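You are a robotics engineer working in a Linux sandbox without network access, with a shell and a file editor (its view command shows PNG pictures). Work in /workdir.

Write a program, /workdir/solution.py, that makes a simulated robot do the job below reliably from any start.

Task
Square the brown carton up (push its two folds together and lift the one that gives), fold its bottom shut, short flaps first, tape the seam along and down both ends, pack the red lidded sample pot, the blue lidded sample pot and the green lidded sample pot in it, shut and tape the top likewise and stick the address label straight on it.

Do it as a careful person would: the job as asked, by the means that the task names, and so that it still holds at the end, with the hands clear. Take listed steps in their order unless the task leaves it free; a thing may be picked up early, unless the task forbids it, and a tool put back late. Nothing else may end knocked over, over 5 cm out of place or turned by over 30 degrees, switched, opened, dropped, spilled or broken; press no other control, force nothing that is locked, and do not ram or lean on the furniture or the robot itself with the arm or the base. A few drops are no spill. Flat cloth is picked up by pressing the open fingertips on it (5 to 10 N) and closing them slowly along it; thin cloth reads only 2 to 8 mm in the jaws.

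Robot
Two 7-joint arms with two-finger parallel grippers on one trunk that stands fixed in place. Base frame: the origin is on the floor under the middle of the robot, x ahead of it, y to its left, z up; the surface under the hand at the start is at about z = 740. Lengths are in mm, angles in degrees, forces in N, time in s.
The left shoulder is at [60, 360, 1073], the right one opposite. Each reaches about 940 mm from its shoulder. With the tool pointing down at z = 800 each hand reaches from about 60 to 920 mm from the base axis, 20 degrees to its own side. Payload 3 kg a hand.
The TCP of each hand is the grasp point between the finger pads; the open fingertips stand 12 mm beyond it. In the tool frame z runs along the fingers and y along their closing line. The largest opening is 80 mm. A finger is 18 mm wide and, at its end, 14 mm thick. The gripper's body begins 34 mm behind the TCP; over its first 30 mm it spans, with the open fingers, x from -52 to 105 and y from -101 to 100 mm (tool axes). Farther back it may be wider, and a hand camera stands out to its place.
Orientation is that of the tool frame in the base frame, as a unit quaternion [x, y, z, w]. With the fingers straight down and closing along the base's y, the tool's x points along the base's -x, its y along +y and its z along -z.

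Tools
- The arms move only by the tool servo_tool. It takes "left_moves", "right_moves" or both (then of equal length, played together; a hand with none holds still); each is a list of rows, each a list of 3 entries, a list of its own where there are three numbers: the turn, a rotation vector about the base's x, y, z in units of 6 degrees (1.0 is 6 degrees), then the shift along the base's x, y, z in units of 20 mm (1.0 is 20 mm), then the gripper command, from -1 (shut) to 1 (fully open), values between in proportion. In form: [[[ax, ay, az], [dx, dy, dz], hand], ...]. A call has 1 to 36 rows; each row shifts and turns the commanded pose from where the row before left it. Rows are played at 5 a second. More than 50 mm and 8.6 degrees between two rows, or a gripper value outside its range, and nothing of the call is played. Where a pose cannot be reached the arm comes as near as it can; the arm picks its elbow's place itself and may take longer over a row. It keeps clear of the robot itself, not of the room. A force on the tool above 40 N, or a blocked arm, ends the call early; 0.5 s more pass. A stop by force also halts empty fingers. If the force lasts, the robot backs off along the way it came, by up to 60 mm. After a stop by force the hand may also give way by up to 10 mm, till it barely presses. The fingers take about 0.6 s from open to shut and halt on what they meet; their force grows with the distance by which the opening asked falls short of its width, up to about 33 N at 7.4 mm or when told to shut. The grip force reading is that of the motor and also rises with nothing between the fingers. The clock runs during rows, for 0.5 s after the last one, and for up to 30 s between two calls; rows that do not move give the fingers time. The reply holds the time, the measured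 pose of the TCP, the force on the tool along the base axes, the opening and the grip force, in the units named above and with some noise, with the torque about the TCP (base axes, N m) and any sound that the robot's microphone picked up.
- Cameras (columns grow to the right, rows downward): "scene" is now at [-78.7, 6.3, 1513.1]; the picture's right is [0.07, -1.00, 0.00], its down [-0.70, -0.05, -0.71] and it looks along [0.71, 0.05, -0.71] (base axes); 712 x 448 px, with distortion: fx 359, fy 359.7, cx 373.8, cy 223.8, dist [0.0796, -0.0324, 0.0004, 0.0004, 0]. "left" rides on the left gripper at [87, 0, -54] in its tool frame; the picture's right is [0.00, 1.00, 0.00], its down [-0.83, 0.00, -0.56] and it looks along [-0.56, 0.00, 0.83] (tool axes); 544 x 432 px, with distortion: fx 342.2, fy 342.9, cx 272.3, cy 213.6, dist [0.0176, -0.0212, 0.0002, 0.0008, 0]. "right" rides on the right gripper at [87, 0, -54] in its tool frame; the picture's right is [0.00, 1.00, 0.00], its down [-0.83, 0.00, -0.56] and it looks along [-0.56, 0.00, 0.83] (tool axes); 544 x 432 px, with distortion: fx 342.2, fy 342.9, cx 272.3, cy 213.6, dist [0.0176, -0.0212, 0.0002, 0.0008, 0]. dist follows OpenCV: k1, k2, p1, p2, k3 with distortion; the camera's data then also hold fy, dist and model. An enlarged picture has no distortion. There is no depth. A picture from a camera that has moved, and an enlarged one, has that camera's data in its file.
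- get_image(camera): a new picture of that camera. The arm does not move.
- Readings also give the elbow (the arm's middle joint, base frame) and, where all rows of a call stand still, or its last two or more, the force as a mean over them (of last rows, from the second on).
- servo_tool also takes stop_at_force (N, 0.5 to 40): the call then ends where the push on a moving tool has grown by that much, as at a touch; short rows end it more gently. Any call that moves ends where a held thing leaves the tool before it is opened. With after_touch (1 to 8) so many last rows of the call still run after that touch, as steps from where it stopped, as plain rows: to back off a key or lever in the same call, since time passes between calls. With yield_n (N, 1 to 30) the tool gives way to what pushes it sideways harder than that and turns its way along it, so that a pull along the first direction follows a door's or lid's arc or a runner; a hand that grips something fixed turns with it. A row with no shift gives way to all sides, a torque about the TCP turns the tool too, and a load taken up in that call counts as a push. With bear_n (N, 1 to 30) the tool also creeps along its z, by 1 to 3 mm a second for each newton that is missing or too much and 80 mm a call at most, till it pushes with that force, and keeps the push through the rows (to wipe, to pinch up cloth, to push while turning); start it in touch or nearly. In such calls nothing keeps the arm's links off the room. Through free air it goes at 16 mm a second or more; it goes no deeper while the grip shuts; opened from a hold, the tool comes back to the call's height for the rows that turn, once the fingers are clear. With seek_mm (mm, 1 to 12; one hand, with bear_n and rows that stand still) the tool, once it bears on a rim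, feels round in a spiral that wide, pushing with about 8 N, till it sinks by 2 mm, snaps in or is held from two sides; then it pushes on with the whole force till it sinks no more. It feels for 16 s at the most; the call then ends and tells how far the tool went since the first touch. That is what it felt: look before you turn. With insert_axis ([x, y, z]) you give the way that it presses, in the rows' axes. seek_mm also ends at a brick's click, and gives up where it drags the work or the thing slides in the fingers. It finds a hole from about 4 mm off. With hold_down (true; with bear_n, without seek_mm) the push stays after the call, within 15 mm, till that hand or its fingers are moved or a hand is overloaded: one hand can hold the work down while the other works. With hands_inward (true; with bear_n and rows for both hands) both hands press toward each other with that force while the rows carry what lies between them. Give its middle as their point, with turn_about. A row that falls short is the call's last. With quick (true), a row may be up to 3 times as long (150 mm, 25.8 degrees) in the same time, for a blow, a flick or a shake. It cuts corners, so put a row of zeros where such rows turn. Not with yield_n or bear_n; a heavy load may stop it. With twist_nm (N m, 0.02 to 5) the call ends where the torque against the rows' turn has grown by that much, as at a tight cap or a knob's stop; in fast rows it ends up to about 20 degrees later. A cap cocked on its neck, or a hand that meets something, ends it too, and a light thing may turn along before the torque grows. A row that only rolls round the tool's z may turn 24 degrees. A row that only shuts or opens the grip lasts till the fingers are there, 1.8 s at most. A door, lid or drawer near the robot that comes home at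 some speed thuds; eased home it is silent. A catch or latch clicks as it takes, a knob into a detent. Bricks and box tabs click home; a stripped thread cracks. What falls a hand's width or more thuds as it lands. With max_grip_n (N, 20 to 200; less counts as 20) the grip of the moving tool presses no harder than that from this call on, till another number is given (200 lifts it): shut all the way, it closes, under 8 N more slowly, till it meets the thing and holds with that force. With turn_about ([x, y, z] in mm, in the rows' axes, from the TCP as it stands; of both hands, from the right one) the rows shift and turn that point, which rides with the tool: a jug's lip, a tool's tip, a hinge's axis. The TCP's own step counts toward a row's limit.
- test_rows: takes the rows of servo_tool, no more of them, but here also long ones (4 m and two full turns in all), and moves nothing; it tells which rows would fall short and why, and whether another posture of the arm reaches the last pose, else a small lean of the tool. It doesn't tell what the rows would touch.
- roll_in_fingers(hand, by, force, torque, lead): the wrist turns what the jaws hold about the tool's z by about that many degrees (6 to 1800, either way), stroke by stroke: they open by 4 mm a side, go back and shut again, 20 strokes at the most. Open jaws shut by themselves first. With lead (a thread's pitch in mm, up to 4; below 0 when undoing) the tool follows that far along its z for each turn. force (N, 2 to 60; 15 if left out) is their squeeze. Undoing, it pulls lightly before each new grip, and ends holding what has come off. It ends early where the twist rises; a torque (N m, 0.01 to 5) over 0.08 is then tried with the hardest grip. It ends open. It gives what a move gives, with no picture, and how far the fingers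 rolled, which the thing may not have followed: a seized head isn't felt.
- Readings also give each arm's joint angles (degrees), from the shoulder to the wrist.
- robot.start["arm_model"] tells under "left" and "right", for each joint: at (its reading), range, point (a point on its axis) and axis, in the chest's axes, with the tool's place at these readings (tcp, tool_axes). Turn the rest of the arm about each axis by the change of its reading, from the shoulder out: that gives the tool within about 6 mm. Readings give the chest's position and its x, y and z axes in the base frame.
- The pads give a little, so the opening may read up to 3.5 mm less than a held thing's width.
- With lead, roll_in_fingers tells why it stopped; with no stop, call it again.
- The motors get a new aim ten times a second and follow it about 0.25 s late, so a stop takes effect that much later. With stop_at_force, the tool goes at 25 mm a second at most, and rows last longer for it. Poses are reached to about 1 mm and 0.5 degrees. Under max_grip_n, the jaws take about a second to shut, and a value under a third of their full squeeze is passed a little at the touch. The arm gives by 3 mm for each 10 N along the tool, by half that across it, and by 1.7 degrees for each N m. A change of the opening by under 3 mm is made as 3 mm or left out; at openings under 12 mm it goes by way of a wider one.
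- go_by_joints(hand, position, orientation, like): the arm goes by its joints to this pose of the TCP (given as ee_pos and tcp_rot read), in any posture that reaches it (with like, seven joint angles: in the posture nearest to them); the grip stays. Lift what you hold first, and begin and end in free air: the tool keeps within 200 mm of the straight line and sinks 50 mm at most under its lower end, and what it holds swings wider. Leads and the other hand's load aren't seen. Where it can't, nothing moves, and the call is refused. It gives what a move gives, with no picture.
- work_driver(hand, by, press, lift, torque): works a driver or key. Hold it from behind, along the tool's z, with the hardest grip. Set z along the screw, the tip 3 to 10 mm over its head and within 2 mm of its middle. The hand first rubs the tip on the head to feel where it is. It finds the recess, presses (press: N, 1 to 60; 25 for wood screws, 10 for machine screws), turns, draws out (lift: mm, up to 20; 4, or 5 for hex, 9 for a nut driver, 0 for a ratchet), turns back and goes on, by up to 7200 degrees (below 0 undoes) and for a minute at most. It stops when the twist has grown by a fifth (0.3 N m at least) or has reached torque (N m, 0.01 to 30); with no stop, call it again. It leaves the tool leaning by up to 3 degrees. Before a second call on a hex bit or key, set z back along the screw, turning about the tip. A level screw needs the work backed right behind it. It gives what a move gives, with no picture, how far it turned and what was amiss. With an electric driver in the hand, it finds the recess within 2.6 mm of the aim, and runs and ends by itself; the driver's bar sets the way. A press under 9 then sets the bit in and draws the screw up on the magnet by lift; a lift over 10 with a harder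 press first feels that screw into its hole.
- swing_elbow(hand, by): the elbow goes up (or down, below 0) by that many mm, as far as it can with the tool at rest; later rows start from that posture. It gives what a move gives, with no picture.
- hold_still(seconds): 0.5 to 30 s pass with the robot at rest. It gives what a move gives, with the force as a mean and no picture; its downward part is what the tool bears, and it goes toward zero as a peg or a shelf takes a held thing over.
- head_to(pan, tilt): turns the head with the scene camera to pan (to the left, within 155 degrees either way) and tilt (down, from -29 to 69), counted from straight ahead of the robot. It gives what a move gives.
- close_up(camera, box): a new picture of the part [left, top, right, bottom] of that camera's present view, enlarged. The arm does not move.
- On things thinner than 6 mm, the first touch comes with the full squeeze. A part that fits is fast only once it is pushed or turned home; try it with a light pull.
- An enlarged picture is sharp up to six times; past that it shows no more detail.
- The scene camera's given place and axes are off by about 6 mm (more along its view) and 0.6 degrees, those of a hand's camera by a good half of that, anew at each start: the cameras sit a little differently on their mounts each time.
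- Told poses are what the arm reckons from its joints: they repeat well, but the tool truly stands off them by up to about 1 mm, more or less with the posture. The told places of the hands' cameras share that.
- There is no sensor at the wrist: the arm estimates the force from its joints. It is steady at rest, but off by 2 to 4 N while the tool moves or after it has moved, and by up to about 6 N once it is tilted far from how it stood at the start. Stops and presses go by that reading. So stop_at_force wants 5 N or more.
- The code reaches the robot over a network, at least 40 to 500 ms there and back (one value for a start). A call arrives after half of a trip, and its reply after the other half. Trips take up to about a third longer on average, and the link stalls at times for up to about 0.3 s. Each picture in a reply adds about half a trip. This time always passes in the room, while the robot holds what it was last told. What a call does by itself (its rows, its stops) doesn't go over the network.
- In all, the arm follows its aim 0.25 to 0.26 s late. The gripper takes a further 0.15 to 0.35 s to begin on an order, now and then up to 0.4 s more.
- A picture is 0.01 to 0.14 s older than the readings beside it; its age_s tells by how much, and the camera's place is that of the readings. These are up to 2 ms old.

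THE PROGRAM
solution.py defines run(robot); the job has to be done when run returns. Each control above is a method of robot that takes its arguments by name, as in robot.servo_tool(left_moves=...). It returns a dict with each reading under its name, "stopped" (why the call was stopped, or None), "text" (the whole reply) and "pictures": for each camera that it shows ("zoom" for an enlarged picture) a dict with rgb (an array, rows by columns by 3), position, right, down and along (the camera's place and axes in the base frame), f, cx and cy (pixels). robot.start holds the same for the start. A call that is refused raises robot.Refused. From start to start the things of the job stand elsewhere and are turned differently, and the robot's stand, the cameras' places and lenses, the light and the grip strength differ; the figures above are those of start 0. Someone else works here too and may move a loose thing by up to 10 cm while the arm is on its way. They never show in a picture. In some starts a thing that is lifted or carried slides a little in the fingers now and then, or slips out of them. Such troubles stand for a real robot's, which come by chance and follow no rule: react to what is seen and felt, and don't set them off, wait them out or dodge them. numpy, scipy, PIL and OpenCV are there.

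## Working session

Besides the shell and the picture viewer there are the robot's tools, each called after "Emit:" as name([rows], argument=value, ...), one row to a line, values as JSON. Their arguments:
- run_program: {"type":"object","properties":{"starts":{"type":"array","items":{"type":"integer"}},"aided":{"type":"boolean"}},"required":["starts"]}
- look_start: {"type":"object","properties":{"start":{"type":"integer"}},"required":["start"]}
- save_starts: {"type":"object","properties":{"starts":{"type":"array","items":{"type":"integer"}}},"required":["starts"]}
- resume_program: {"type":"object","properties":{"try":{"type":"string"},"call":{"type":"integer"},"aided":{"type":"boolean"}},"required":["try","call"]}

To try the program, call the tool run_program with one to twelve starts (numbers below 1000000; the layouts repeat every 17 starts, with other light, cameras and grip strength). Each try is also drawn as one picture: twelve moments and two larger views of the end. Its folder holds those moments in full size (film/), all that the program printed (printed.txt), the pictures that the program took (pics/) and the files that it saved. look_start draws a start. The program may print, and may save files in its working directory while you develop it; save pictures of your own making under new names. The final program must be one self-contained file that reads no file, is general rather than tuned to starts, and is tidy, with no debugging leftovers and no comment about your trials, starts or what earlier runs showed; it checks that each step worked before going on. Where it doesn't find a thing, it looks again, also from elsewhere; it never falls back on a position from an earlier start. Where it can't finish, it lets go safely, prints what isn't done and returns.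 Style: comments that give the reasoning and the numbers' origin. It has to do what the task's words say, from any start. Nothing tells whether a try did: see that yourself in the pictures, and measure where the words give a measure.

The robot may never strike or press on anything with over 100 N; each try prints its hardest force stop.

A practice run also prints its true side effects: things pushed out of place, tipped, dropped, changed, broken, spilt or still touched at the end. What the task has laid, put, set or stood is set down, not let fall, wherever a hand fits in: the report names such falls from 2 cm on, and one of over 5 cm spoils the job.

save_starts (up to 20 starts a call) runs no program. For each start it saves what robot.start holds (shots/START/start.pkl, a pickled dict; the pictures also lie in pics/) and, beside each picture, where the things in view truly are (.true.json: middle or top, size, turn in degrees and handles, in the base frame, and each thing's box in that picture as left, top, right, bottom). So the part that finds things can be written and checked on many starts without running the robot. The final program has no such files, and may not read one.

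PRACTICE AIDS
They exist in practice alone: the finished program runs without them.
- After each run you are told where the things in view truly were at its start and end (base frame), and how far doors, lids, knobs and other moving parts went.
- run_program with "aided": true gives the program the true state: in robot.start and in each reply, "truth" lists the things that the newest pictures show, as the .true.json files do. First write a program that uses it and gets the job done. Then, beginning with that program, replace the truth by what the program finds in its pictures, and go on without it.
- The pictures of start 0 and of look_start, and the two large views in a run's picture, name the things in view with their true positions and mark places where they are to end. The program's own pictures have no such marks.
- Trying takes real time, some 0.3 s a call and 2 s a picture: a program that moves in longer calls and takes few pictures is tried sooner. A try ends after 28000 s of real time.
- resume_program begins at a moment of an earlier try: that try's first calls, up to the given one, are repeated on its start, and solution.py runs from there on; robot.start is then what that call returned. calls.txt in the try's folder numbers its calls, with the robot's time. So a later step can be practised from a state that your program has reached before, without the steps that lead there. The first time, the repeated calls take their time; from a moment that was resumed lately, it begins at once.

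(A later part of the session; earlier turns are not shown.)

```bash
cd /workdir; ./mk final; awk 'length>120{print FILENAME": "FNR}' solution.py; python3 -m pyflakes solution.py 2>&1 | head; cp solution.py solution_v5.py; rm -rf src_v5; cp -r src src_v5; sed -n 260,625p src/c_job.py
```

```text
python3.13: No module named pyflakes
    def slide_flat(self):
        """Drags the flat carton straight, with just a finger's room between its right fold and the board."""
        arms, start = self.arms, self.carton
        goal = replace(start, x=SQUARING_X, y=self.board_edge() + 29 + FLAT_RIGHT, yaw=-90.0, shear=FLAT)

        def press(side, part, height):
            # The two layers are 7 and 8 mm thick under the hands, so a height of 4 presses with about 8 N.
            x, y, yaw = (getattr(start, name) * (1 - part) + getattr(goal, name) * part for name in ('x', 'y', 'yaw'))
            along = -60 if side > 0 else 200
            return Frame((x, y, TABLE), yaw).tips((along, 0, height + (side < 0)), down(side * X), 0)

        arms.both(press, [(0, 200), (0, 25)])
        arms.both(press, [(0, 4)], step=5)
        require(self.eyes.still_there(start, self.eyes.take(SIDE, start.middle())), 'the carton was moved')
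        arms.both(press, [(1, 4)], step=8, turn=2)
        arms.both(press, [(1, 40), (1, 250)])
        require(self.look(goal).apart(goal) < 15, 'the carton did not slide to its place')

    def push_folds(self):
        """Pushes the two folds together and lifts the right one, which gives, along its arc. The left fold
        lies on the table; it follows to the right, which keeps the rising wall's hands off the feeder."""
        arms, frame = self.arms, self.carton.frame()
        near, gap, first, top = -28, 16, max(self.carton.shear, FLAT), 84

        def slide(angle):
            return np.interp(angle, [max(first, 20), 55, top], [0, 36, 50])

        def force(angle):
            # Only friction lifts the fold: it needs a hard push at first and less as the walls gain leverage.
            return np.interp(angle, [6, 11, 20, 32, 47], [33, 28, 20, 13, 5])

        def squeeze(angle):
            return force(angle) / 2.4 + slack       # the arms give by about 2.4 N a millimetre

        def left(angle, off=0.0, up=0.0):
            lean = np.interp(angle, [45, top], [0, 28])
            # The fingertips stay 3 mm clear of the table as they slide: in touch with it they can jam.
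            rise = 2 * FINGER * sind(lean)
            x = FLAT_LEFT + squeeze(angle) + slide(angle) - CARD * sind(angle) + rise / np.tan(np.radians(angle))
            z = np.interp(angle, [11, 25], [2, 3]) + rise
            return frame.tips((x - off, near, z + up), rot(Y, -lean) @ down(-X), gap, x=-FINGER)

        def right(angle, off=0.0, up=0.0):
            x = FLAT_RIGHT - squeeze(angle) + slide(angle) + WIDTH * (cosd(angle) - 1) + CARD * sind(angle)
            # The tips meet the fold just under its crease, 8.4 mm up: pushed lower down, it stays shut.
            z = 5.5 + WIDTH * (sind(angle) - sind(FLAT))
            return frame.tips((x + off, near, z + up), down(-X), gap, x=FINGER)

        def push():
            return (arms.force('right') - arms.force('left')) @ frame.R[:, 0] / 2

        def sweep(angles, loose=False):
            ways = [(a, (squeeze(a) + 3) * loose) for a in angles]
            arms.move(left=[left(*way) for way in ways], right=[right(*way) for way in ways])

        slack = -force(first) / 2.4 - 6
        arms.move(left=[left(first, 0, 250), left(first, 0, 20)], right=[right(first, 0, 250), right(first, 0, 20)])
        arms.move(left=left(first), right=right(first), step=5)
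        self.release = lambda: sweep(steps(arms.reached('right', right, first, top), first, 3), loose=True)
        free, slack = push(), -3.0
        for _ in range(3):
            arms.move(left=left(first), right=right(first), step=3)
            missing = force(first) - (push() - free)
            if missing < 1.5:
                break
            slack += min(missing / 2.4, 4)
        self.expected = replace(self.carton, y=self.carton.y - 20, shear=12.0)
        sweep([a for a in np.r_[steps(FLAT, 11, 0.7), steps(11, 41, 2.5)[1:]] if a > first])
        require(push() - free < 17, 'the carton stayed flat')
        self.expected = replace(self.carton, y=self.carton.y - 46, shear=34.0)
        sweep(steps(41, top, 3)[1:])
        self.release = None
        # The stiff folds spring back to about a third of the way; the right hand lets them down gently.
        arms.move(right=[right(a, slide(top) - slide(a) + (top - a) * 0.15) for a in steps(top - 4, 34, 4)])
        arms.move(left=left(top, 2, 15), right=right(34, 50, 25), step=10)
        arms.move(left=left(top, 2, 250), right=right(34, 50, 180))
        self.look(self.expected)

    def overfold(self):
        """Folds the carton well past square, so that it springs back to square. The right hand holds its
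        raised corner between both fingers and presses it down, so the carton shears instead of tipping."""
        arms, frame, rest = self.arms, self.carton.frame(), self.carton.shear
        firm_at, top = 85, 136
        travel = max(0, self.carton.y - self.board_edge() - 154)      # to the right, for room to fold over

        def slide(angle):
            return np.interp(angle, [rest, max(66, rest + 5)], [0, travel]) - LENGTH / 2

        def backstop(angle, off=0.0, up=0.0):
            # The fingertips stay on one spot, 23 mm up the wall: sliding upward they would lift the carton.
            lean = np.interp(angle, [40, 72], [0, 35])
            z = CARD + 23 * sind(angle) + CARD * cosd(angle)
            x = slide(angle) + 23 * cosd(angle) - CARD * sind(angle) + 1.5
            x -= off + 1.2 * max(0, angle - 87)
            return frame.tips((x, -28, z + up), rot(Y, -lean) @ down(-X), 16, x=-FINGER)

        def corner(angle, press, off=0.0):
            # One fingertip lies on the upper wall and the other 25 mm down the side wall.
            tilt = np.degrees(np.arcsin((CARD + 25 * sind(angle) + CARD * cosd(angle)) / 80))
            x = LENGTH + WIDTH * cosd(angle) + CARD * sind(angle)
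            z = CARD + WIDTH * sind(angle) - CARD * cosd(angle)
            x -= min(25 * cosd(angle), 25 * sind(angle) * np.tan(np.radians(tilt))) + 4
            z -= 25 * sind(angle) + press
            return frame.tips((x + slide(angle) + off, 0, z), rot(Y, tilt) @ down(-Y), 80, y=-40)

        def press(angle):
            return np.interp(angle, [94, 108, 125], [depth, 0.7 * depth, 3])

        def let_back():
            # The folds spring back by about 50 degrees from wherever they were bent to.
            reached = arms.reached('right', lambda angle: corner(angle, 0), rest, top)
            back = max(rest, reached - 46)
            arms.move(right=[corner(a, 0, slide(reached) - slide(a)) for a in steps(reached, back, 3.5)])
            arms.nudge('right', frame.R @ vec(15, 0, 30), step=8)
            arms.nudge('right', frame.R @ vec(65, 0, 100))

        arms.move(left=backstop(rest, 12, 250), right=corner(rest, -150, 12))
        arms.move(left=backstop(rest, 12, 40), right=corner(rest, -40, 12))
        arms.move(left=backstop(rest, 12), right=corner(rest, -3, 12), step=12)
        self.expected = replace(self.carton, y=self.carton.y - travel + 6, shear=80.0)
        self.release = let_back
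        free, depth = arms.force('right')[2], 5.0
        angles = steps(rest, firm_at, 3)
        arms.move(left=[backstop(a) for a in angles],
                  right=[corner(a, np.interp(a, [60, firm_at], [-4, 0])) for a in angles])
        for _ in range(3):      # 22 N on top gives the table enough grip once the left hand has to leave
            arms.move(right=corner(firm_at, depth), step=1.5)
            missing = 22 - (arms.force('right')[2] - free)
            if missing < 2.5:
                break
            depth += min(missing / 2.6, 5)
        angles = steps(firm_at, 100, 1.5)
        arms.move(left=[backstop(a) for a in angles], right=[corner(a, press(a)) for a in angles])
        arms.move(left=[backstop(100, 25, 10), backstop(100, 50, 260)], step=20)
        arms.move(right=[corner(a, press(a)) for a in steps(100, top, 2)])
        self.release = None
        let_back()
        self.look(self.expected)

    # ---- turning the carton about

    def tumble(self, start, goal, half, offset, pitch, lift, sag=0.0):
        """Clamps the carton between both hands and sets it down a quarter turn forward. Start and goal are
        (x, y, z, yaw) of its middle; the fingertips press half mm from there, at offset (x, z)."""
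        arms = self.arms

        def clamp(side, part, out, up=0.0, across=0.0):
            x, y, _, yaw = vec(*start) * (1 - part) + vec(*goal) * part
            z = np.interp(part, [0, .15, .4, .7, 1], [start[2], start[2] + 50, lift, lift, goal[2] + 25])
            pitched = rot(Y, np.interp(part, [.08, .92], [0, 90]))
            at = pitched @ vec(offset[0], 0, offset[1]) + vec(0, side * (half + out) + across, up)
            R = pitched @ rot(Y, pitch) @ leaning(side, 50, -side * Y)
            return Frame((x, y, z), yaw).tips(at, R, 50, x=FINGER)

        def set_down():
            drop = max(arms.aim['left'].p[2] - TABLE - 60, 0)
            arms.move(**{hand: shifted(arms.aim[hand], -drop * Z) for hand in SIDE}, stop_at_force=8, may_stop=True)
            arms.move(**{hand: shifted(arms.aim[hand], side * 25 * Y) for hand, side in SIDE.items()}, step=8)

        arms.both(clamp, [(0, 70, 170, sag), (0, 35, 60, sag)])
        arms.both(clamp, [(0, 15, 0, sag)], step=20)
        arms.both(clamp, [(0, -4)], step=4)         # about 8 N a side
        self.release = set_down
        arms.both(clamp, [(part, -4) for part in steps(0, 1, 1 / 24)[1:]])
        arms.both(clamp, [(1, -4, -25), (1, 10, -25)], step=5)
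        self.release = None
        arms.both(clamp, [(1, 20, 40), (1, 70, 160)])

    def stand_up(self):
        carton, station = self.carton, self.station
        if carton.rests_on == 'side':
            self.expected = Carton(station.x, station.y, 90.0, 'flaps')
            # What is left of the shear has moved the upper walls aside; the clamp pushes them back.
            self.tumble((carton.x, carton.y, TABLE + WIDTH / 2 + CARD, carton.yaw + 90),
                        (station.x, station.y, TABLE + FLAP + LONG_CREASE, 0),
                        LENGTH / 2 + CARD, (0, 20), -45, 905, sag=-90 / np.tan(np.radians(carton.shear)))
            require(self.look(self.expected).rests_on == 'flaps', 'the carton did not stand up')

    def turn_lengthwise(self):
        """Turns the carton on the table by a standing long flap."""
        arms, station = self.arms, self.station
        start = vec(self.carton.x, self.carton.y, nearest(self.carton.yaw - 90, 45, 180))
        goal = vec(station.x, station.y, station.yaw + 90)

        def hold(part, gap, up=0.0):
            x, y, yaw = start * (1 - part) + goal * part
            return Frame((x, y, CREASE_Z['flaps']), yaw).tips((-HALF_W, 0, 45 + up), down(Y), gap)

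        self.expected = replace(self.carton, x=station.x, y=station.y, yaw=station.yaw,
                                shear=self.carton.shear, far=SHUT, near=SHUT, left=0.0, right=0.0)
        self.park('left')
        arms.move(right=[hold(0, 40, 110), hold(0, 40, 40)])
        arms.move(right=hold(0, 40), step=15)
        self.release = lambda: arms.move(right=Pose(gap=40))
        arms.move(right=Pose(gap=0))
        arms.move(right=[hold(part, 0) for part in steps(0, 1, 0.05)])
        self.release = None
        arms.move(right=Pose(gap=40))
        arms.move(right=hold(1, 40, 90), step=20)
        require(self.look(self.expected).apart(station) < 20, 'the carton did not turn')

    def turn_over(self):
        station, half = self.station, WIDTH / 2 + CARD
        end_z = TABLE + LENGTH / 2 + CARD
        if self.carton.rests_on == 'flaps':
            carton = self.carton
            self.expected = Carton(station.x + 45, station.y, 0.0, 'end', **ALL_SHUT)
            self.tumble((carton.x, carton.y, CREASE_Z['flaps'] - LONG_CREASE, carton.yaw),
                        (station.x + 45, station.y, end_z, 0), half, (0, 0), -45, 925)
            self.look(self.expected)
        if self.carton.rests_on == 'end':
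            carton = self.carton
            self.expected = Carton(station.x, station.y, station.yaw, 'bottom')
            self.tumble((carton.x, carton.y, end_z, carton.yaw),
                        (station.x, station.y, CREASE_Z['bottom'] - LONG_CREASE, station.yaw),
                        half, (-30, 35), -55, 925)
            self.look(self.expected)
        require(self.carton.rests_on == 'bottom', 'the carton did not turn over')

    # ---- flaps

    def fold_bottom_ends(self):
        """Folds both short flaps in and on into the empty carton, so far that they spring back to level.
        The carton stands crosswise: each hand pushes with its inner finger."""
        arms, frame = self.arms, self.top_frame()
        crease = SHORT_CREASE - LONG_CREASE

        def pose(side, inward, z):
            return frame.tips((-8, side * (HALF_L - inward), crease + z), DOWN, 80)

        arms.both(pose, [(-110, 140), (-75, 45)])
        arms.both(pose, [(41 * sind(a) - 55, 41 * cosd(a) + 1) for a in steps(0, 88, 8)])
        arms.both(pose, [(-14, -22), (-24, -41), (-38, -42)], step=5)
        arms.both(pose, [(-24, -41), (-14, -22), (-16, 10), (-25, 95)], step=12)
        arms.both(pose, [(-70, 150)])
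        carton = self.look(replace(self.carton, far=SHUT, near=SHUT), flaps=('far', 'near'))
        require(min(carton.far, carton.near) > 70, 'a short flap stayed up')
        self.carton = replace(carton, far=SHUT, near=SHUT)

    @staticmethod
    def end_pose(frame, side, length, z, gap, lean):
        """The left hand at the far end or the right one at the near end, its inner pad at that length."""
        return frame.tips((side * (length + gap / 2), 0, z), leaning(side, lean, -side * Y), gap)

    def splay(self):
        """Bends all four top flaps far outward, so that they stay out of the gripper's way. Opposite flaps
        are pushed together, which keeps the light carton in its place."""
        arms, frame = self.arms, self.top_frame()
        crease = SHORT_CREASE - LONG_CREASE

        def long(side, angle, off=0.0, up=0.0):
            y = HALF_W + 52 * sind(angle) - CARD / 2 * cosd(angle)
            z = 52 * cosd(angle) + CARD / 2 * sind(angle)
            corner = np.interp(angle, [125, 155], [-FINGER, FINGER])
            return frame.tips((0, side * (y + off), z + up), leaning(side, 50, -side * Y), 50, x=corner)

        def short(side, length, z):
            return self.end_pose(frame, side, length, z + FINGER * sind(20), 44, 20)

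        self.expected = replace(self.carton, far=-54.0, near=-54.0, left=-64.0, right=-64.0)
        arms.both(long, [(0, 60, 110), (0, 20, 70), (0, -18, 30)])
        arms.both(long, [(0, -20, 0)], step=10)
        arms.both(long, steps(0, 126, 6))
        arms.both(long, list(steps(120, 40, 10)) + [(30, 30, 50)])
        arms.both(short, [(93, 150), (93, 85)])
        arms.both(short, [(93, 36)], step=12)
        arms.both(short, [(HALF_L + 38 * sind(a) - CARD / 2 * cosd(a), crease + 38 * cosd(a) + CARD / 2 * sind(a))
                          for a in steps(0, 90, 9)])
        arms.both(short, [(139, -16)], step=5)
        arms.both(short, [(139, 0), (130, 35), (115, 130)], step=15)
        self.park()
        carton = self.look(self.expected, flaps=FLAPS)
        require(max(getattr(carton, name) for name in FLAPS) < -40, 'a top flap stayed up')

    def fold_top_ends(self):
        """Brings the short flaps up by their rims and folds them in, as deep as the pots allow."""
        arms, frame = self.arms, self.top_frame()
        crease, start = SHORT_CREASE - LONG_CREASE, min(self.carton.far, self.carton.near, 0)

        def pose(side, length, z, lean=12):
            # The jaws open as the flap folds, which keeps the two grippers' bodies apart.
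            gap = np.clip(2 * (102 - length), 0, 80)
            return self.end_pose(frame, side, length + THICK, z + FINGER * sind(lean), gap, lean)

        def rim(side, angle, off=0.0, up=0.0):
            return pose(side, HALF_L - FLAP * sind(angle) + 3 + off, crease + FLAP * cosd(angle) - 15 + up,
                        np.interp(angle, [-50, 0], [28, 15]))

        self.expected = replace(self.carton, far=69.0, near=69.0)
        arms.move(**{hand: shifted(rim(side, start, -20, 130), side * 130 * Y) for hand, side in SIDE.items()})
        arms.both(rim, [(start, -10, 90), (start, 8, 35)])
        arms.both(rim, [(start, 8)], step=15)
        arms.both(rim, steps(start, 0, 5))
        arms.both(pose, [(HALF_L - 40 * sind(a), crease + np.interp(a, [0, 45], [54, 40]) * cosd(a) + 1)
                         for a in steps(0, 88, 6)])
        arms.both(pose, [(62, crease - 27)], step=5)
        arms.both(pose, [(62, 10), (62, 110)], step=12)
        self.park()
        carton = self.look(self.expected, flaps=('far', 'near'))
        require(min(carton.far, carton.near) > 50, 'a short flap stayed up')

    def long_flap(self, side, angle, along, off=0.0, up=0.0):
        """The pose that holds a long flap at an angle. A flap that leans out is pushed by its rim. From
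        upright on, the fingertips roll on one spot of its face, since sliding would drag the carton."""
        lean = np.interp(angle, [-25, 20, 70], [0, 40, 50])
        on_rim = np.interp(angle, [-20, 0], [1, 0])
        corner = np.interp(angle + lean, [85, 95], [-FINGER, FINGER])
        reach = np.interp(angle, [-20, 0, 20], [FLAP, 56, 51 - corner])
        y = HALF_W - reach * sind(angle) + CARD / 2 * cosd(angle)
        z = reach * cosd(angle) + CARD / 2 * sind(angle) - 15 * on_rim
        return self.top_frame().tips((along, side * (y + off), z + up), leaning(side, lean, side * Y), 36, x=corner)

    def shut_together(self):
        """Folds both long flaps at once near the far end, where a short flap lies under the fingers."""
        arms, start = self.arms, min(self.carton.left, self.carton.right)

        def pose(side, angle, off=0.0, up=0.0):
            return self.long_flap(side, angle, 62, off, up)

        arms.both(pose, [(start, 70, 130), (start, 30, 30)])
        arms.both(pose, [(start, 15 * cosd(start), 15 * sind(start))], step=15)
        arms.both(pose, steps(start, SHUT, 5))
        arms.move(right=pose(-1, SHUT, 0, -5), left=pose(1, SHUT), step=5)
        return 62

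    def shut_in_turn(self):
        """The short top flaps spring half open: the right hand keeps both down till the left flap covers them."""
        arms, frame, left = self.arms, self.top_frame(), self.carton.left

        def keep(z, y=-48):
            return frame.tips((0, y, z + SHORT_CREASE - LONG_CREASE + CARD / 2), leaning(-1, 12, -Y), 80, x=FINGER)

        def flap(side, angle, off=0.0, up=0.0):
            return self.long_flap(side, angle, -30 if side > 0 else 62, off, up)

        arms.move(left=flap(1, left, 50, 190), right=keep(200, -130))
        arms.move(left=flap(1, left, 10, 40), right=keep(60))
        arms.move(left=flap(1, left, 10), right=keep(-4), step=6)
        arms.move(left=[flap(1, a) for a in steps(left, SHUT, 5)] + [flap(1, SHUT, 0, -6)])
        arms.move(right=[keep(30, -58), keep(120, -110)], step=20)
        carton = self.look(replace(self.carton, far=SHUT, near=SHUT, left=SHUT), ['right'], ['right'])
        arms.move(right=[flap(-1, carton.right, 30, 150), flap(-1, carton.right, 10, 50)])
        arms.move(right=flap(-1, carton.right, 10), step=15)
        arms.move(right=[flap(-1, a) for a in steps(carton.right, SHUT, 5)] + [flap(-1, SHUT, 0, -5)])
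        return -30

    def hold_seam(self, along):
        """The left hand leaves its flap and takes over both at the near end, which frees the right hand."""
        arms = self.arms

        def pose(y, z, gap):
            return self.top_frame().tips((-70, y, z + CARD / 2), rot(Y, -30) @ DOWN, gap, x=FINGER)

        arms.move(left=[self.long_flap(1, a, along) for a in (70, 50, 30)] + [self.long_flap(1, 20, along, 40, 70)])
        self.look(replace(self.carton, **{**ALL_SHUT, 'left': 40.0}), ['left'], ['left'])
        arms.move(left=[shifted(pose(150, 190, 80), 30 * X), pose(35, 110, 80)])
        arms.move(left=pose(35, 58, 80), step=20)
        arms.move(left=[pose(5, 38, 80), pose(0, 22, 60), pose(0, 5, 50), pose(0, -8, 50)], step=6)
        arms.move(right=self.long_flap(-1, SHUT, 62, 40, 60), step=15)
        arms.nudge('right', vec(-30, -80, 80))
        carton = self.look(replace(self.carton, **ALL_SHUT), ['right'], ['left', 'right'])
        require(min(carton.left, carton.right) > 60, 'a long flap stayed open')     # it would spring back to 45

    def hold_side(self):
        """The left hand moves out of the gun's way, onto the left flap beside the tape."""
```

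Emit:
run_program(starts=[82,83,84,85,86,87,88,90,91,92,93,94])

```text
start 82: the program ran to its end; ended at 846 s after 369 calls; force stops 0; side effects: none; picture: runs/134_start82/film.png
truly, at the start (base frame, mm): brown carton middle [697.0, 70.0, 742.0], turned -97.0 degrees; red lidded sample pot middle [572.0, -253.0, 769.0], turned -90.0 degrees; brown carton inside top [648.0, 76.0, 813.0], turned -97.0 degrees; blue lidded sample pot middle [652.0, -253.0, 769.0], turned -90.0 degrees; green lidded sample pot middle [732.0, -254.0, 769.0], turned -90.0 degrees; address label middle [706.0, 328.0, 823.0], turned -80.0 degrees; brown carton left bottom flap middle [615.0, 111.0, 748.0], turned to 0.0 degrees (shut 90.0, open 0.0); brown carton front bottom flap middle [607.0, 81.0, 742.0], turned to 0.0 degrees (shut 90.0, open 0.0); label feeder middle [738.0, 334.0, 785.0], turned -80.0 degrees; label board middle [723.0, 331.0, 744.0], turned -80.0 degrees; brown carton left wall middle [701.0, 100.0, 748.0], turned to 2.0 degrees (shut 90.0, open 0.0); brown carton right bottom flap middle [589.0, -88.0, 744.0], turned to -0.0 degrees (shut 90.0, open 0.0); brown carton back bottom flap middle [589.0, -58.0, 751.0], turned to 0.0 degrees (shut 90.0, open 0.0); brown carton right wall middle [676.0, -99.0, 744.0], turned to 2.0 degrees (shut 90.0, open 0.0); brown carton left top flap middle [788.0, 89.0, 748.0], turned to 0.0 degrees (shut 90.0, open 0.0); brown carton back wall middle [680.0, -69.0, 751.0], turned to 178.0 degrees (shut 90.0, open 0.0)
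truly, at the end (base frame, mm): brown carton middle [662.0, -109.0, 797.0], turned 180.0 degrees; address label middle [659.0, -12.0, 855.0], turned -91.0 degrees; red tape gun middle [691.0, -381.0, 777.0], turned -1.0 degrees; label feeder middle [741.0, 334.0, 785.0], turned -80.0 degrees; brown carton front top flap middle [662.0, -73.0, 853.0], turned to 90.2 degrees (shut 90.0, open 0.0); sample board middle [696.0, -339.0, 744.0], turned -90.0 degrees; label board middle [725.0, 331.0, 744.0], turned -80.0 degrees; brown carton right top flap middle [593.0, -35.0, 849.0], turned to 90.0 degrees (shut 90.0, open 0.0); brown carton left top flap middle [725.0, -39.0, 849.0], turned to 90.0 degrees (shut 90.0, open 0.0); brown carton right wall middle [557.0, -37.0, 797.0], turned to 87.3 degrees (shut 90.0, open 0.0); brown carton back top flap middle [656.0, -1.0, 853.0], turned to 90.3 degrees (shut 90.0, open 0.0)
truly, parts that move: brown carton left bottom flap turns from 90 (shut) to 0 (open) degrees: 0 at the start, 0 to 172 on the way, 89.7 at the end; brown carton front bottom flap turns from 90 (shut) to 0 (open) degrees: 0 at the start, -0.1 to 90.4 on the way, 90 at the end; brown carton left wall turns from 90 (shut) to 0 (open) degrees: 2 at the start, 2 to 135 on the way, 87.3 at the end; brown carton right bottom flap turns from 90 (shut) to 0 (open) degrees: -0 at the start, -0 to 172 on the way, 89.7 at the end; brown carton back bottom flap turns from 90 (shut) to 0 (open) degrees: 0 at the start, 0 to 90.4 on the way, 90 at the end; brown carton right wall turns from 90 (shut) to 0 (open) degrees: 2 at the start, 2 to 135 on the way, 87.3 at the end; brown carton left top flap turns from 90 (shut) to 0 (open) degrees: 0 at the start, -108.1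 to 135.1 on the way, 90 at the end; brown carton back wall turns from 90 (shut) to 0 (open) degrees: 178 at the start, 45 to 178 on the way, 92.7 at the end
The tape lies within 1 mm of the seam.
The tape lies within 1 mm of the seam.
The label lies 0 degrees off the line of the carton.
Done.

start 83: the program ran to its end; ended at 899 s after 370 calls; force stops 0; side effects: none; picture: runs/134_start83/film.png
truly, at the start (base frame, mm): brown carton middle [735.0, 50.0, 742.0], turned -86.0 degrees; red lidded sample pot middle [574.0, -250.0, 770.0], turned -85.0 degrees; brown carton inside top [686.0, 46.0, 813.0], turned -86.0 degrees; blue lidded sample pot middle [654.0, -243.0, 770.0], turned -85.0 degrees; green lidded sample pot middle [734.0, -236.0, 770.0], turned -85.0 degrees; address label middle [646.0, 283.0, 823.0], turned -94.0 degrees; label feeder middle [679.0, 281.0, 785.0], turned -94.0 degrees; label board middle [663.0, 282.0, 744.0], turned -94.0 degrees; brown carton left bottom flap middle [646.0, 73.0, 748.0], turned to 0.0 degrees (shut 90.0, open 0.0); brown carton front bottom flap middle [644.0, 43.0, 742.0], turned to 0.0 degrees (shut 90.0, open 0.0); brown carton left wall middle [733.0, 80.0, 748.0], turned to 2.0 degrees (shut 90.0, open 0.0); brown carton right bottom flap middle [660.0, -126.0, 744.0], turned to -0.0 degrees (shut 90.0, open 0.0); brown carton back bottom flap middle [654.0, -96.0, 751.0], turned to 0.0 degrees (shut 90.0, open 0.0); sample board middle [706.0, -324.0, 744.0], turned -85.0 degrees; red tape gun middle [703.0, -364.0, 777.0], turned 5.0 degrees; brown carton left top flap middle [820.0, 86.0, 748.0], turned to 0.0 degrees (shut 90.0, open 0.0)
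truly, at the end (base frame, mm): brown carton middle [655.0, -99.0, 797.0], turned 176.0 degrees; address label middle [658.0, 2.0, 855.0], turned -94.0 degrees; label feeder middle [680.0, 281.0, 785.0], turned -93.0 degrees; red tape gun middle [696.0, -362.0, 777.0], turned 4.0 degrees; label board middle [664.0, 282.0, 744.0], turned -93.0 degrees; brown carton front top flap middle [658.0, -63.0, 853.0], turned to 90.2 degrees (shut 90.0, open 0.0); sample board middle [706.0, -324.0, 744.0], turned -85.0 degrees; brown carton right top flap middle [591.0, -21.0, 849.0], turned to 89.9 degrees (shut 90.0, open 0.0); brown carton left top flap middle [723.0, -33.0, 849.0], turned to 89.9 degrees (shut 90.0, open 0.0); brown carton back top flap middle [656.0, 10.0, 853.0], turned to 90.2 degrees (shut 90.0, open 0.0); brown carton right wall middle [555.0, -20.0, 797.0], turned to 87.2 degrees (shut 90.0, open 0.0); brown carton back wall middle [659.0, 45.0, 797.0], turned to 92.8 degrees (shut 90.0, open 0.0)
truly, parts that move: brown carton left bottom flap turns from 90 (shut) to 0 (open) degrees: 0 at the start, 0 to 172 on the way, 89.7 at the end; brown carton front bottom flap turns from 90 (shut) to 0 (open) degrees: 0 at the start, -0.2 to 90.4 on the way, 90 at the end; brown carton left wall turns from 90 (shut) to 0 (open) degrees: 2 at the start, 2 to 135 on the way, 87.2 at the end; brown carton right bottom flap turns from 90 (shut) to 0 (open) degrees: -0 at the start, -0 to 172 on the way, 89.7 at the end; brown carton back bottom flap turns from 90 (shut) to 0 (open) degrees: 0 at the start, 0 to 90.4 on the way, 90 at the end; brown carton left top flap turns from 90 (shut) to 0 (open) degrees: 0 at the start, -108.4 to 136.2 on the way, 89.9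 at the end; brown carton back wall turns from 90 (shut) to 0 (open) degrees: 178 at the start, 45 to 178 on the way, 92.8 at the end; brown carton right wall turns from 90 (shut) to 0 (open) degrees: 2 at the start, 2 to 135 on the way, 87.2 at the end
The tape lies within 1 mm of the seam.
The tape lies within 1 mm of the seam.
The label lies 0 degrees off the line of the carton.
Done.

start 84: the program ran to its end; ended at 845 s after 379 calls; force stops 0; side effects: none; picture: runs/134_start84/film.png
truly, at the start (base frame, mm): brown carton middle [692.0, 73.0, 742.0], turned -87.0 degrees; red lidded sample pot middle [574.0, -241.0, 770.0], turned -90.0 degrees; brown carton inside top [643.0, 70.0, 813.0], turned -87.0 degrees; blue lidded sample pot middle [654.0, -241.0, 770.0], turned -90.0 degrees; green lidded sample pot middle [734.0, -240.0, 770.0], turned -90.0 degrees; address label middle [684.0, 306.0, 823.0], turned -100.0 degrees; red tape gun middle [693.0, -365.0, 777.0], turned 0.0 degrees; sample board middle [700.0, -325.0, 744.0], turned -90.0 degrees; label feeder middle [717.0, 300.0, 785.0], turned -100.0 degrees; brown carton left bottom flap middle [604.0, 99.0, 748.0], turned to 0.0 degrees (shut 90.0, open 0.0); brown carton right bottom flap middle [614.0, -101.0, 744.0], turned to -0.0 degrees (shut 90.0, open 0.0); brown carton left wall middle [691.0, 103.0, 748.0], turned to 2.0 degrees (shut 90.0, open 0.0); brown carton front bottom flap middle [601.0, 68.0, 742.0], turned to 0.0 degrees (shut 90.0, open 0.0); brown carton back bottom flap middle [608.0, -71.0, 751.0], turned to 0.0 degrees (shut 90.0, open 0.0); label board middle [701.0, 303.0, 744.0], turned -100.0 degrees; brown carton right wall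 middle [701.0, -97.0, 744.0], turned to 2.0 degrees (shut 90.0, open 0.0)
truly, at the end (base frame, mm): brown carton middle [659.0, -89.0, 797.0], turned 178.0 degrees; address label middle [658.0, 13.0, 855.0], turned -92.0 degrees; red tape gun middle [689.0, -367.0, 777.0], turned 0.0 degrees; label feeder middle [717.0, 300.0, 785.0], turned -100.0 degrees; sample board middle [699.0, -326.0, 744.0], turned -90.0 degrees; brown carton front top flap middle [661.0, -54.0, 853.0], turned to 90.2 degrees (shut 90.0, open 0.0); label board middle [701.0, 303.0, 744.0], turned -100.0 degrees; brown carton right top flap middle [593.0, -13.0, 849.0], turned to 89.9 degrees (shut 90.0, open 0.0); brown carton left top flap middle [725.0, -21.0, 849.0], turned to 89.9 degrees (shut 90.0, open 0.0); brown carton right wall middle [557.0, -13.0, 797.0], turned to 87.2 degrees (shut 90.0, open 0.0); brown carton back top flap middle [657.0, 19.0, 853.0], turned to 90.2 degrees (shut 90.0, open 0.0); brown carton back wall middle [658.0, 54.0, 797.0], turned to 92.8 degrees (shut 90.0, open 0.0)
truly, parts that move: brown carton left bottom flap turns from 90 (shut) to 0 (open) degrees: 0 at the start, 0 to 172 on the way, 89.7 at the end; brown carton right bottom flap turns from 90 (shut) to 0 (open) degrees: -0 at the start, -0 to 172 on the way, 89.7 at the end; brown carton left wall turns from 90 (shut) to 0 (open) degrees: 2 at the start, 2 to 135 on the way, 87.2 at the end; brown carton front bottom flap turns from 90 (shut) to 0 (open) degrees: 0 at the start, -0.1 to 90.4 on the way, 90 at the end; brown carton back bottom flap turns from 90 (shut) to 0 (open) degrees: 0 at the start, 0 to 90.4 on the way, 90 at the end; brown carton right wall turns from 90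 (shut) to 0 (open) degrees: 2 at the start, 2 to 135 on the way, 87.2 at the end; brown carton back wall turns from 90 (shut) to 0 (open) degrees: 178 at the start, 45 to 178 on the way, 92.8 at the end; brown carton left top flap turns from 90 (shut) to 0 (open) degrees: 0 at the start, -106.1 to 132.4 on the way, 89.9 at the end
The tape lies within 0 mm of the seam.
The tape lies within 0 mm of the seam.
The label lies 0 degrees off the line of the carton.
Done.

start 85: the program ran to its end; ended at 859 s after 386 calls; force stops 0; side effects: none; picture: runs/134_start85/film.png
truly, at the start (base frame, mm): brown carton middle [676.0, 52.0, 742.0], turned -86.0 degrees; red lidded sample pot middle [581.0, -239.0, 770.0], turned -89.0 degrees; brown carton inside top [626.0, 49.0, 813.0], turned -86.0 degrees; blue lidded sample pot middle [661.0, -238.0, 770.0], turned -89.0 degrees; green lidded sample pot middle [741.0, -236.0, 770.0], turned -89.0 degrees; address label middle [678.0, 265.0, 823.0], turned -79.0 degrees; brown carton left bottom flap middle [587.0, 77.0, 748.0], turned to 0.0 degrees (shut 90.0, open 0.0); label feeder middle [711.0, 271.0, 785.0], turned -79.0 degrees; brown carton front bottom flap middle [585.0, 46.0, 742.0], turned to 0.0 degrees (shut 90.0, open 0.0); brown carton left wall middle [674.0, 82.0, 748.0], turned to 2.0 degrees (shut 90.0, open 0.0); label board middle [695.0, 268.0, 744.0], turned -79.0 degrees; brown carton left top flap middle [761.0, 88.0, 748.0], turned to 0.0 degrees (shut 90.0, open 0.0); brown carton front top flap middle [767.0, 59.0, 742.0], turned to 0.0 degrees (shut 90.0, open 0.0); brown carton back bottom flap middle [594.0, -93.0, 751.0], turned to 0.0 degrees (shut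 90.0, open 0.0); brown carton back wall middle [685.0, -87.0, 751.0], turned to 178.0 degrees (shut 90.0, open 0.0); brown carton right bottom flap middle [600.0, -123.0, 744.0], turned to -0.0 degrees (shut 90.0, open 0.0)
truly, at the end (base frame, mm): brown carton middle [655.0, -90.0, 797.0], turned 177.0 degrees; address label middle [653.0, 10.0, 855.0], turned -94.0 degrees; red tape gun middle [692.0, -361.0, 777.0], turned 0.0 degrees; label feeder middle [712.0, 271.0, 785.0], turned -79.0 degrees; sample board middle [708.0, -322.0, 744.0], turned -89.0 degrees; brown carton front top flap middle [657.0, -55.0, 853.0], turned to 90.2 degrees (shut 90.0, open 0.0); label board middle [696.0, 268.0, 744.0], turned -79.0 degrees; brown carton right top flap middle [590.0, -13.0, 849.0], turned to 89.8 degrees (shut 90.0, open 0.0); brown carton left top flap middle [722.0, -24.0, 849.0], turned to 89.8 degrees (shut 90.0, open 0.0); brown carton right wall middle [554.0, -13.0, 797.0], turned to 87.2 degrees (shut 90.0, open 0.0); brown carton back top flap middle [655.0, 18.0, 853.0], turned to 90.2 degrees (shut 90.0, open 0.0); brown carton back wall middle [657.0, 53.0, 797.0], turned to 92.8 degrees (shut 90.0, open 0.0)
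truly, parts that move: brown carton left bottom flap turns from 90 (shut) to 0 (open) degrees: 0 at the start, 0 to 172 on the way, 89.7 at the end; brown carton front bottom flap turns from 90 (shut) to 0 (open) degrees: 0 at the start, 0 to 90.4 on the way, 90 at the end; brown carton left wall turns from 90 (shut) to 0 (open) degrees: 2 at the start, 2 to 135 on the way, 87.2 at the end; brown carton left top flap turns from 90 (shut) to 0 (open) degrees: 0 at the start, -105.6 to 139 on the way, 89.8 at the end; brown carton front top flap turns from 90 (shut) to 0 (open) degrees: 0 at the start, -122.4 to 90.3 on the way, 90.2 at the end; brown carton back bottom flap turns from 90 (shut) to 0 (open) degrees: 0 at the start, 0 to 90.4 on the way, 90 at the end; brown carton back wall turns from 90 (shut) to 0 (open) degrees: 178 at the start, 45 to 178 on the way, 92.8 at the end; brown carton right bottom flap turns from 90 (shut) to 0 (open) degrees: -0 at the start, -0 to 172 on the way, 89.7 at the end
The tape lies within 1 mm of the seam.
Trying again: the green pot is not in the hand.
The tape lies within 1 mm of the seam.
The label lies 0 degrees off the line of the carton.
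Done.

start 86: the program ran to its end; ended at 1014 s after 382 calls; force stops 0; side effects: none; picture: runs/134_start86/film.png
truly, at the start (base frame, mm): brown carton middle [714.0, 65.0, 742.0], turned -94.0 degrees; red lidded sample pot middle [594.0, -214.0, 770.0], turned -96.0 degrees; brown carton inside top [665.0, 68.0, 813.0], turned -94.0 degrees; blue lidded sample pot middle [673.0, -222.0, 770.0], turned -96.0 degrees; green lidded sample pot middle [752.0, -230.0, 770.0], turned -96.0 degrees; address label middle [689.0, 310.0, 823.0], turned -83.0 degrees; brown carton left bottom flap middle [629.0, 101.0, 748.0], turned to 0.0 degrees (shut 90.0, open 0.0); brown carton front bottom flap middle [623.0, 71.0, 742.0], turned to 0.0 degrees (shut 90.0, open 0.0); brown carton left wall middle [716.0, 95.0, 748.0], turned to 2.0 degrees (shut 90.0, open 0.0); red tape gun middle [698.0, -350.0, 777.0], turned -6.0 degrees; brown carton back bottom flap middle [613.0, -68.0, 751.0], turned to 0.0 degrees (shut 90.0, open 0.0); label feeder middle [722.0, 314.0, 785.0], turned -83.0 degrees; sample board middle [709.0, -311.0, 744.0], turned -96.0 degrees; label board middle [706.0, 312.0, 744.0], turned -83.0 degrees; brown carton right bottom flap middle [615.0, -99.0, 744.0], turned to -0.0 degrees (shut 90.0, open 0.0); brown carton right wall middle [702.0, -105.0, 744.0], turned to 2.0 degrees (shut 90.0, open 0.0)
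truly, at the end (base frame, mm): brown carton middle [656.0, -61.0, 797.0], turned 175.0 degrees; address label middle [658.0, 44.0, 855.0], turned -95.0 degrees; red tape gun middle [694.0, -352.0, 777.0], turned -6.0 degrees; label feeder middle [723.0, 315.0, 785.0], turned -82.0 degrees; sample board middle [709.0, -312.0, 744.0], turned -96.0 degrees; label board middle [707.0, 312.0, 744.0], turned -82.0 degrees; brown carton front top flap middle [659.0, -26.0, 853.0], turned to 90.2 degrees (shut 90.0, open 0.0); brown carton back top flap middle [659.0, 47.0, 853.0], turned to 90.2 degrees (shut 90.0, open 0.0); brown carton right top flap middle [593.0, 18.0, 849.0], turned to 89.9 degrees (shut 90.0, open 0.0); brown carton back wall middle [662.0, 82.0, 797.0], turned to 92.8 degrees (shut 90.0, open 0.0); brown carton left top flap middle [725.0, 3.0, 849.0], turned to 89.9 degrees (shut 90.0, open 0.0); brown carton right wall middle [558.0, 20.0, 797.0], turned to 87.2 degrees (shut 90.0, open 0.0)
truly, parts that move: brown carton left bottom flap turns from 90 (shut) to 0 (open) degrees: 0 at the start, 0 to 172 on the way, 89.7 at the end; brown carton front bottom flap turns from 90 (shut) to 0 (open) degrees: 0 at the start, -0.3 to 90.4 on the way, 90 at the end; brown carton left wall turns from 90 (shut) to 0 (open) degrees: 2 at the start, 2 to 135 on the way, 87.2 at the end; brown carton back bottom flap turns from 90 (shut) to 0 (open) degrees: 0 at the start, 0 to 90.4 on the way, 90 at the end; brown carton right bottom flap turns from 90 (shut) to 0 (open) degrees: -0 at the start, -0 to 172 on the way, 89.7 at the end; brown carton right wall turns from 90 (shut) to 0 (open) degrees: 2 at the start, 2 to 135 on the way, 87.2 at the end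; brown carton back wall turns from 90 (shut) to 0 (open) degrees: 178 at the start, 45 to 178 on the way, 92.8 at the end; brown carton right top flap turns from 90 (shut) to 0 (open) degrees: -0 at the start, -106.1 to 136.7 on the way, 89.9 at the end
The tape lies within 1 mm of the seam.
The tape lies within 0 mm of the seam.
The label lies 0 degrees off the line of the carton.
Done.

start 87: the program ran to its end; ended at 490 s after 213 calls; force stops 0; side effects: none; picture: runs/134_start87/film.png
truly, at the start (base frame, mm): brown carton middle [674.0, 77.0, 742.0], turned -83.0 degrees; red lidded sample pot middle [582.0, -216.0, 770.0], turned -93.0 degrees; brown carton inside top [624.0, 71.0, 813.0], turned -83.0 degrees; blue lidded sample pot middle [662.0, -220.0, 770.0], turned -93.0 degrees; green lidded sample pot middle [741.0, -224.0, 770.0], turned -93.0 degrees; address label middle [712.0, 337.0, 823.0], turned -101.0 degrees; brown carton left bottom flap middle [583.0, 97.0, 748.0], turned to 0.0 degrees (shut 90.0, open 0.0); brown carton left wall middle [670.0, 107.0, 748.0], turned to 2.0 degrees (shut 90.0, open 0.0); label feeder middle [745.0, 331.0, 785.0], turned -101.0 degrees; brown carton front bottom flap middle [583.0, 66.0, 742.0], turned to 0.0 degrees (shut 90.0, open 0.0); brown carton left top flap middle [757.0, 118.0, 748.0], turned to 0.0 degrees (shut 90.0, open 0.0); label board middle [729.0, 334.0, 744.0], turned -101.0 degrees; brown carton front top flap middle [764.0, 88.0, 742.0], turned to 0.0 degrees (shut 90.0, open 0.0); red tape gun middle [694.0, -347.0, 777.0], turned -3.0 degrees; sample board middle [703.0, -307.0, 744.0], turned -93.0 degrees; brown carton right bottom flap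 middle [607.0, -102.0, 744.0], turned to -0.0 degrees (shut 90.0, open 0.0)
truly, at the end (base frame, mm): brown carton middle [591.0, -55.0, 866.0], turned -6.0 degrees; red lidded sample pot middle [582.0, -216.0, 770.0], turned -93.0 degrees; brown carton inside top [599.0, 17.0, 916.0], turned -6.0 degrees; blue lidded sample pot middle [662.0, -220.0, 770.0], turned -93.0 degrees; green lidded sample pot middle [740.0, -225.0, 770.0], turned -93.0 degrees; address label middle [712.0, 337.0, 823.0], turned -101.0 degrees; brown carton front bottom flap middle [594.0, -26.0, 943.0], turned to 53.2 degrees (shut 90.0, open 0.0); label feeder middle [745.0, 331.0, 785.0], turned -101.0 degrees; brown carton back bottom flap middle [610.0, 59.0, 943.0], turned to 53.2 degrees (shut 90.0, open 0.0); sample board middle [702.0, -308.0, 744.0], turned -93.0 degrees; brown carton back wall middle [613.0, 88.0, 866.0], turned to 92.8 degrees (shut 90.0, open 0.0); label board middle [729.0, 334.0, 744.0], turned -101.0 degrees; brown carton left bottom flap middle [536.0, 22.0, 917.0], turned to 91.6 degrees (shut 90.0, open 0.0); brown carton right bottom flap middle [668.0, 11.0, 917.0], turned to 91.4 degrees (shut 90.0, open 0.0); brown carton front top flap middle [591.0, -55.0, 775.0], turned to -0.5 degrees (shut 90.0, open 0.0); brown carton left wall middle [501.0, 27.0, 866.0], turned to 87.2 degrees (shut 90.0, open 0.0)
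truly, parts that move: brown carton left bottom flap turns from 90 (shut) to 0 (open) degrees: 0 at the start, 0 to 172 on the way, 91.6 at the end; brown carton left wall turns from 90 (shut) to 0 (open) degrees: 2 at the start, 2 to 135 on the way, 87.2 at the end; brown carton front bottom flap turns from 90 (shut) to 0 (open) degrees: 0 at the start, 0 to 90.4 on the way, 53.2 at the end; brown carton left top flap turns from 90 (shut) to 0 (open) degrees: 0 at the start, 0 to 0 on the way, 0 at the end; brown carton front top flap turns from 90 (shut) to 0 (open) degrees: 0 at the start, -0.7 to 1.1 on the way, -0.5 at the end; brown carton right bottom flap turns from 90 (shut) to 0 (open) degrees: -0 at the start, -0 to 172 on the way, 91.4 at the end; brown carton back bottom flap turns from 90 (shut) to 0 (open) degrees: 0 at the start, 0 to 90.4 on the way, 53.2 at the end; brown carton right wall turns from 90 (shut) to 0 (open) degrees: 2 at the start, 2 to 135 on the way, 87.2 at the end
Trying again: stopped in row 6 (right hand): the held thing left the tool; the commanded pose is now the measured one.
Trying again: the tape gun is not to be seen.
Stopped, as the tape gun is not to be seen. Not done: shut and tape the bottom; put the tape gun by; turn the carton over; open the top flaps; pack the pots; fold the short top flaps; shut and tape the top; lay the label on; press the label down; push the carton back from the edge; leave the tape gun in its place.

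start 88: the program ran to its end; ended at 830 s after 370 calls; force stops 0; side effects: none; picture: runs/134_start88/film.png
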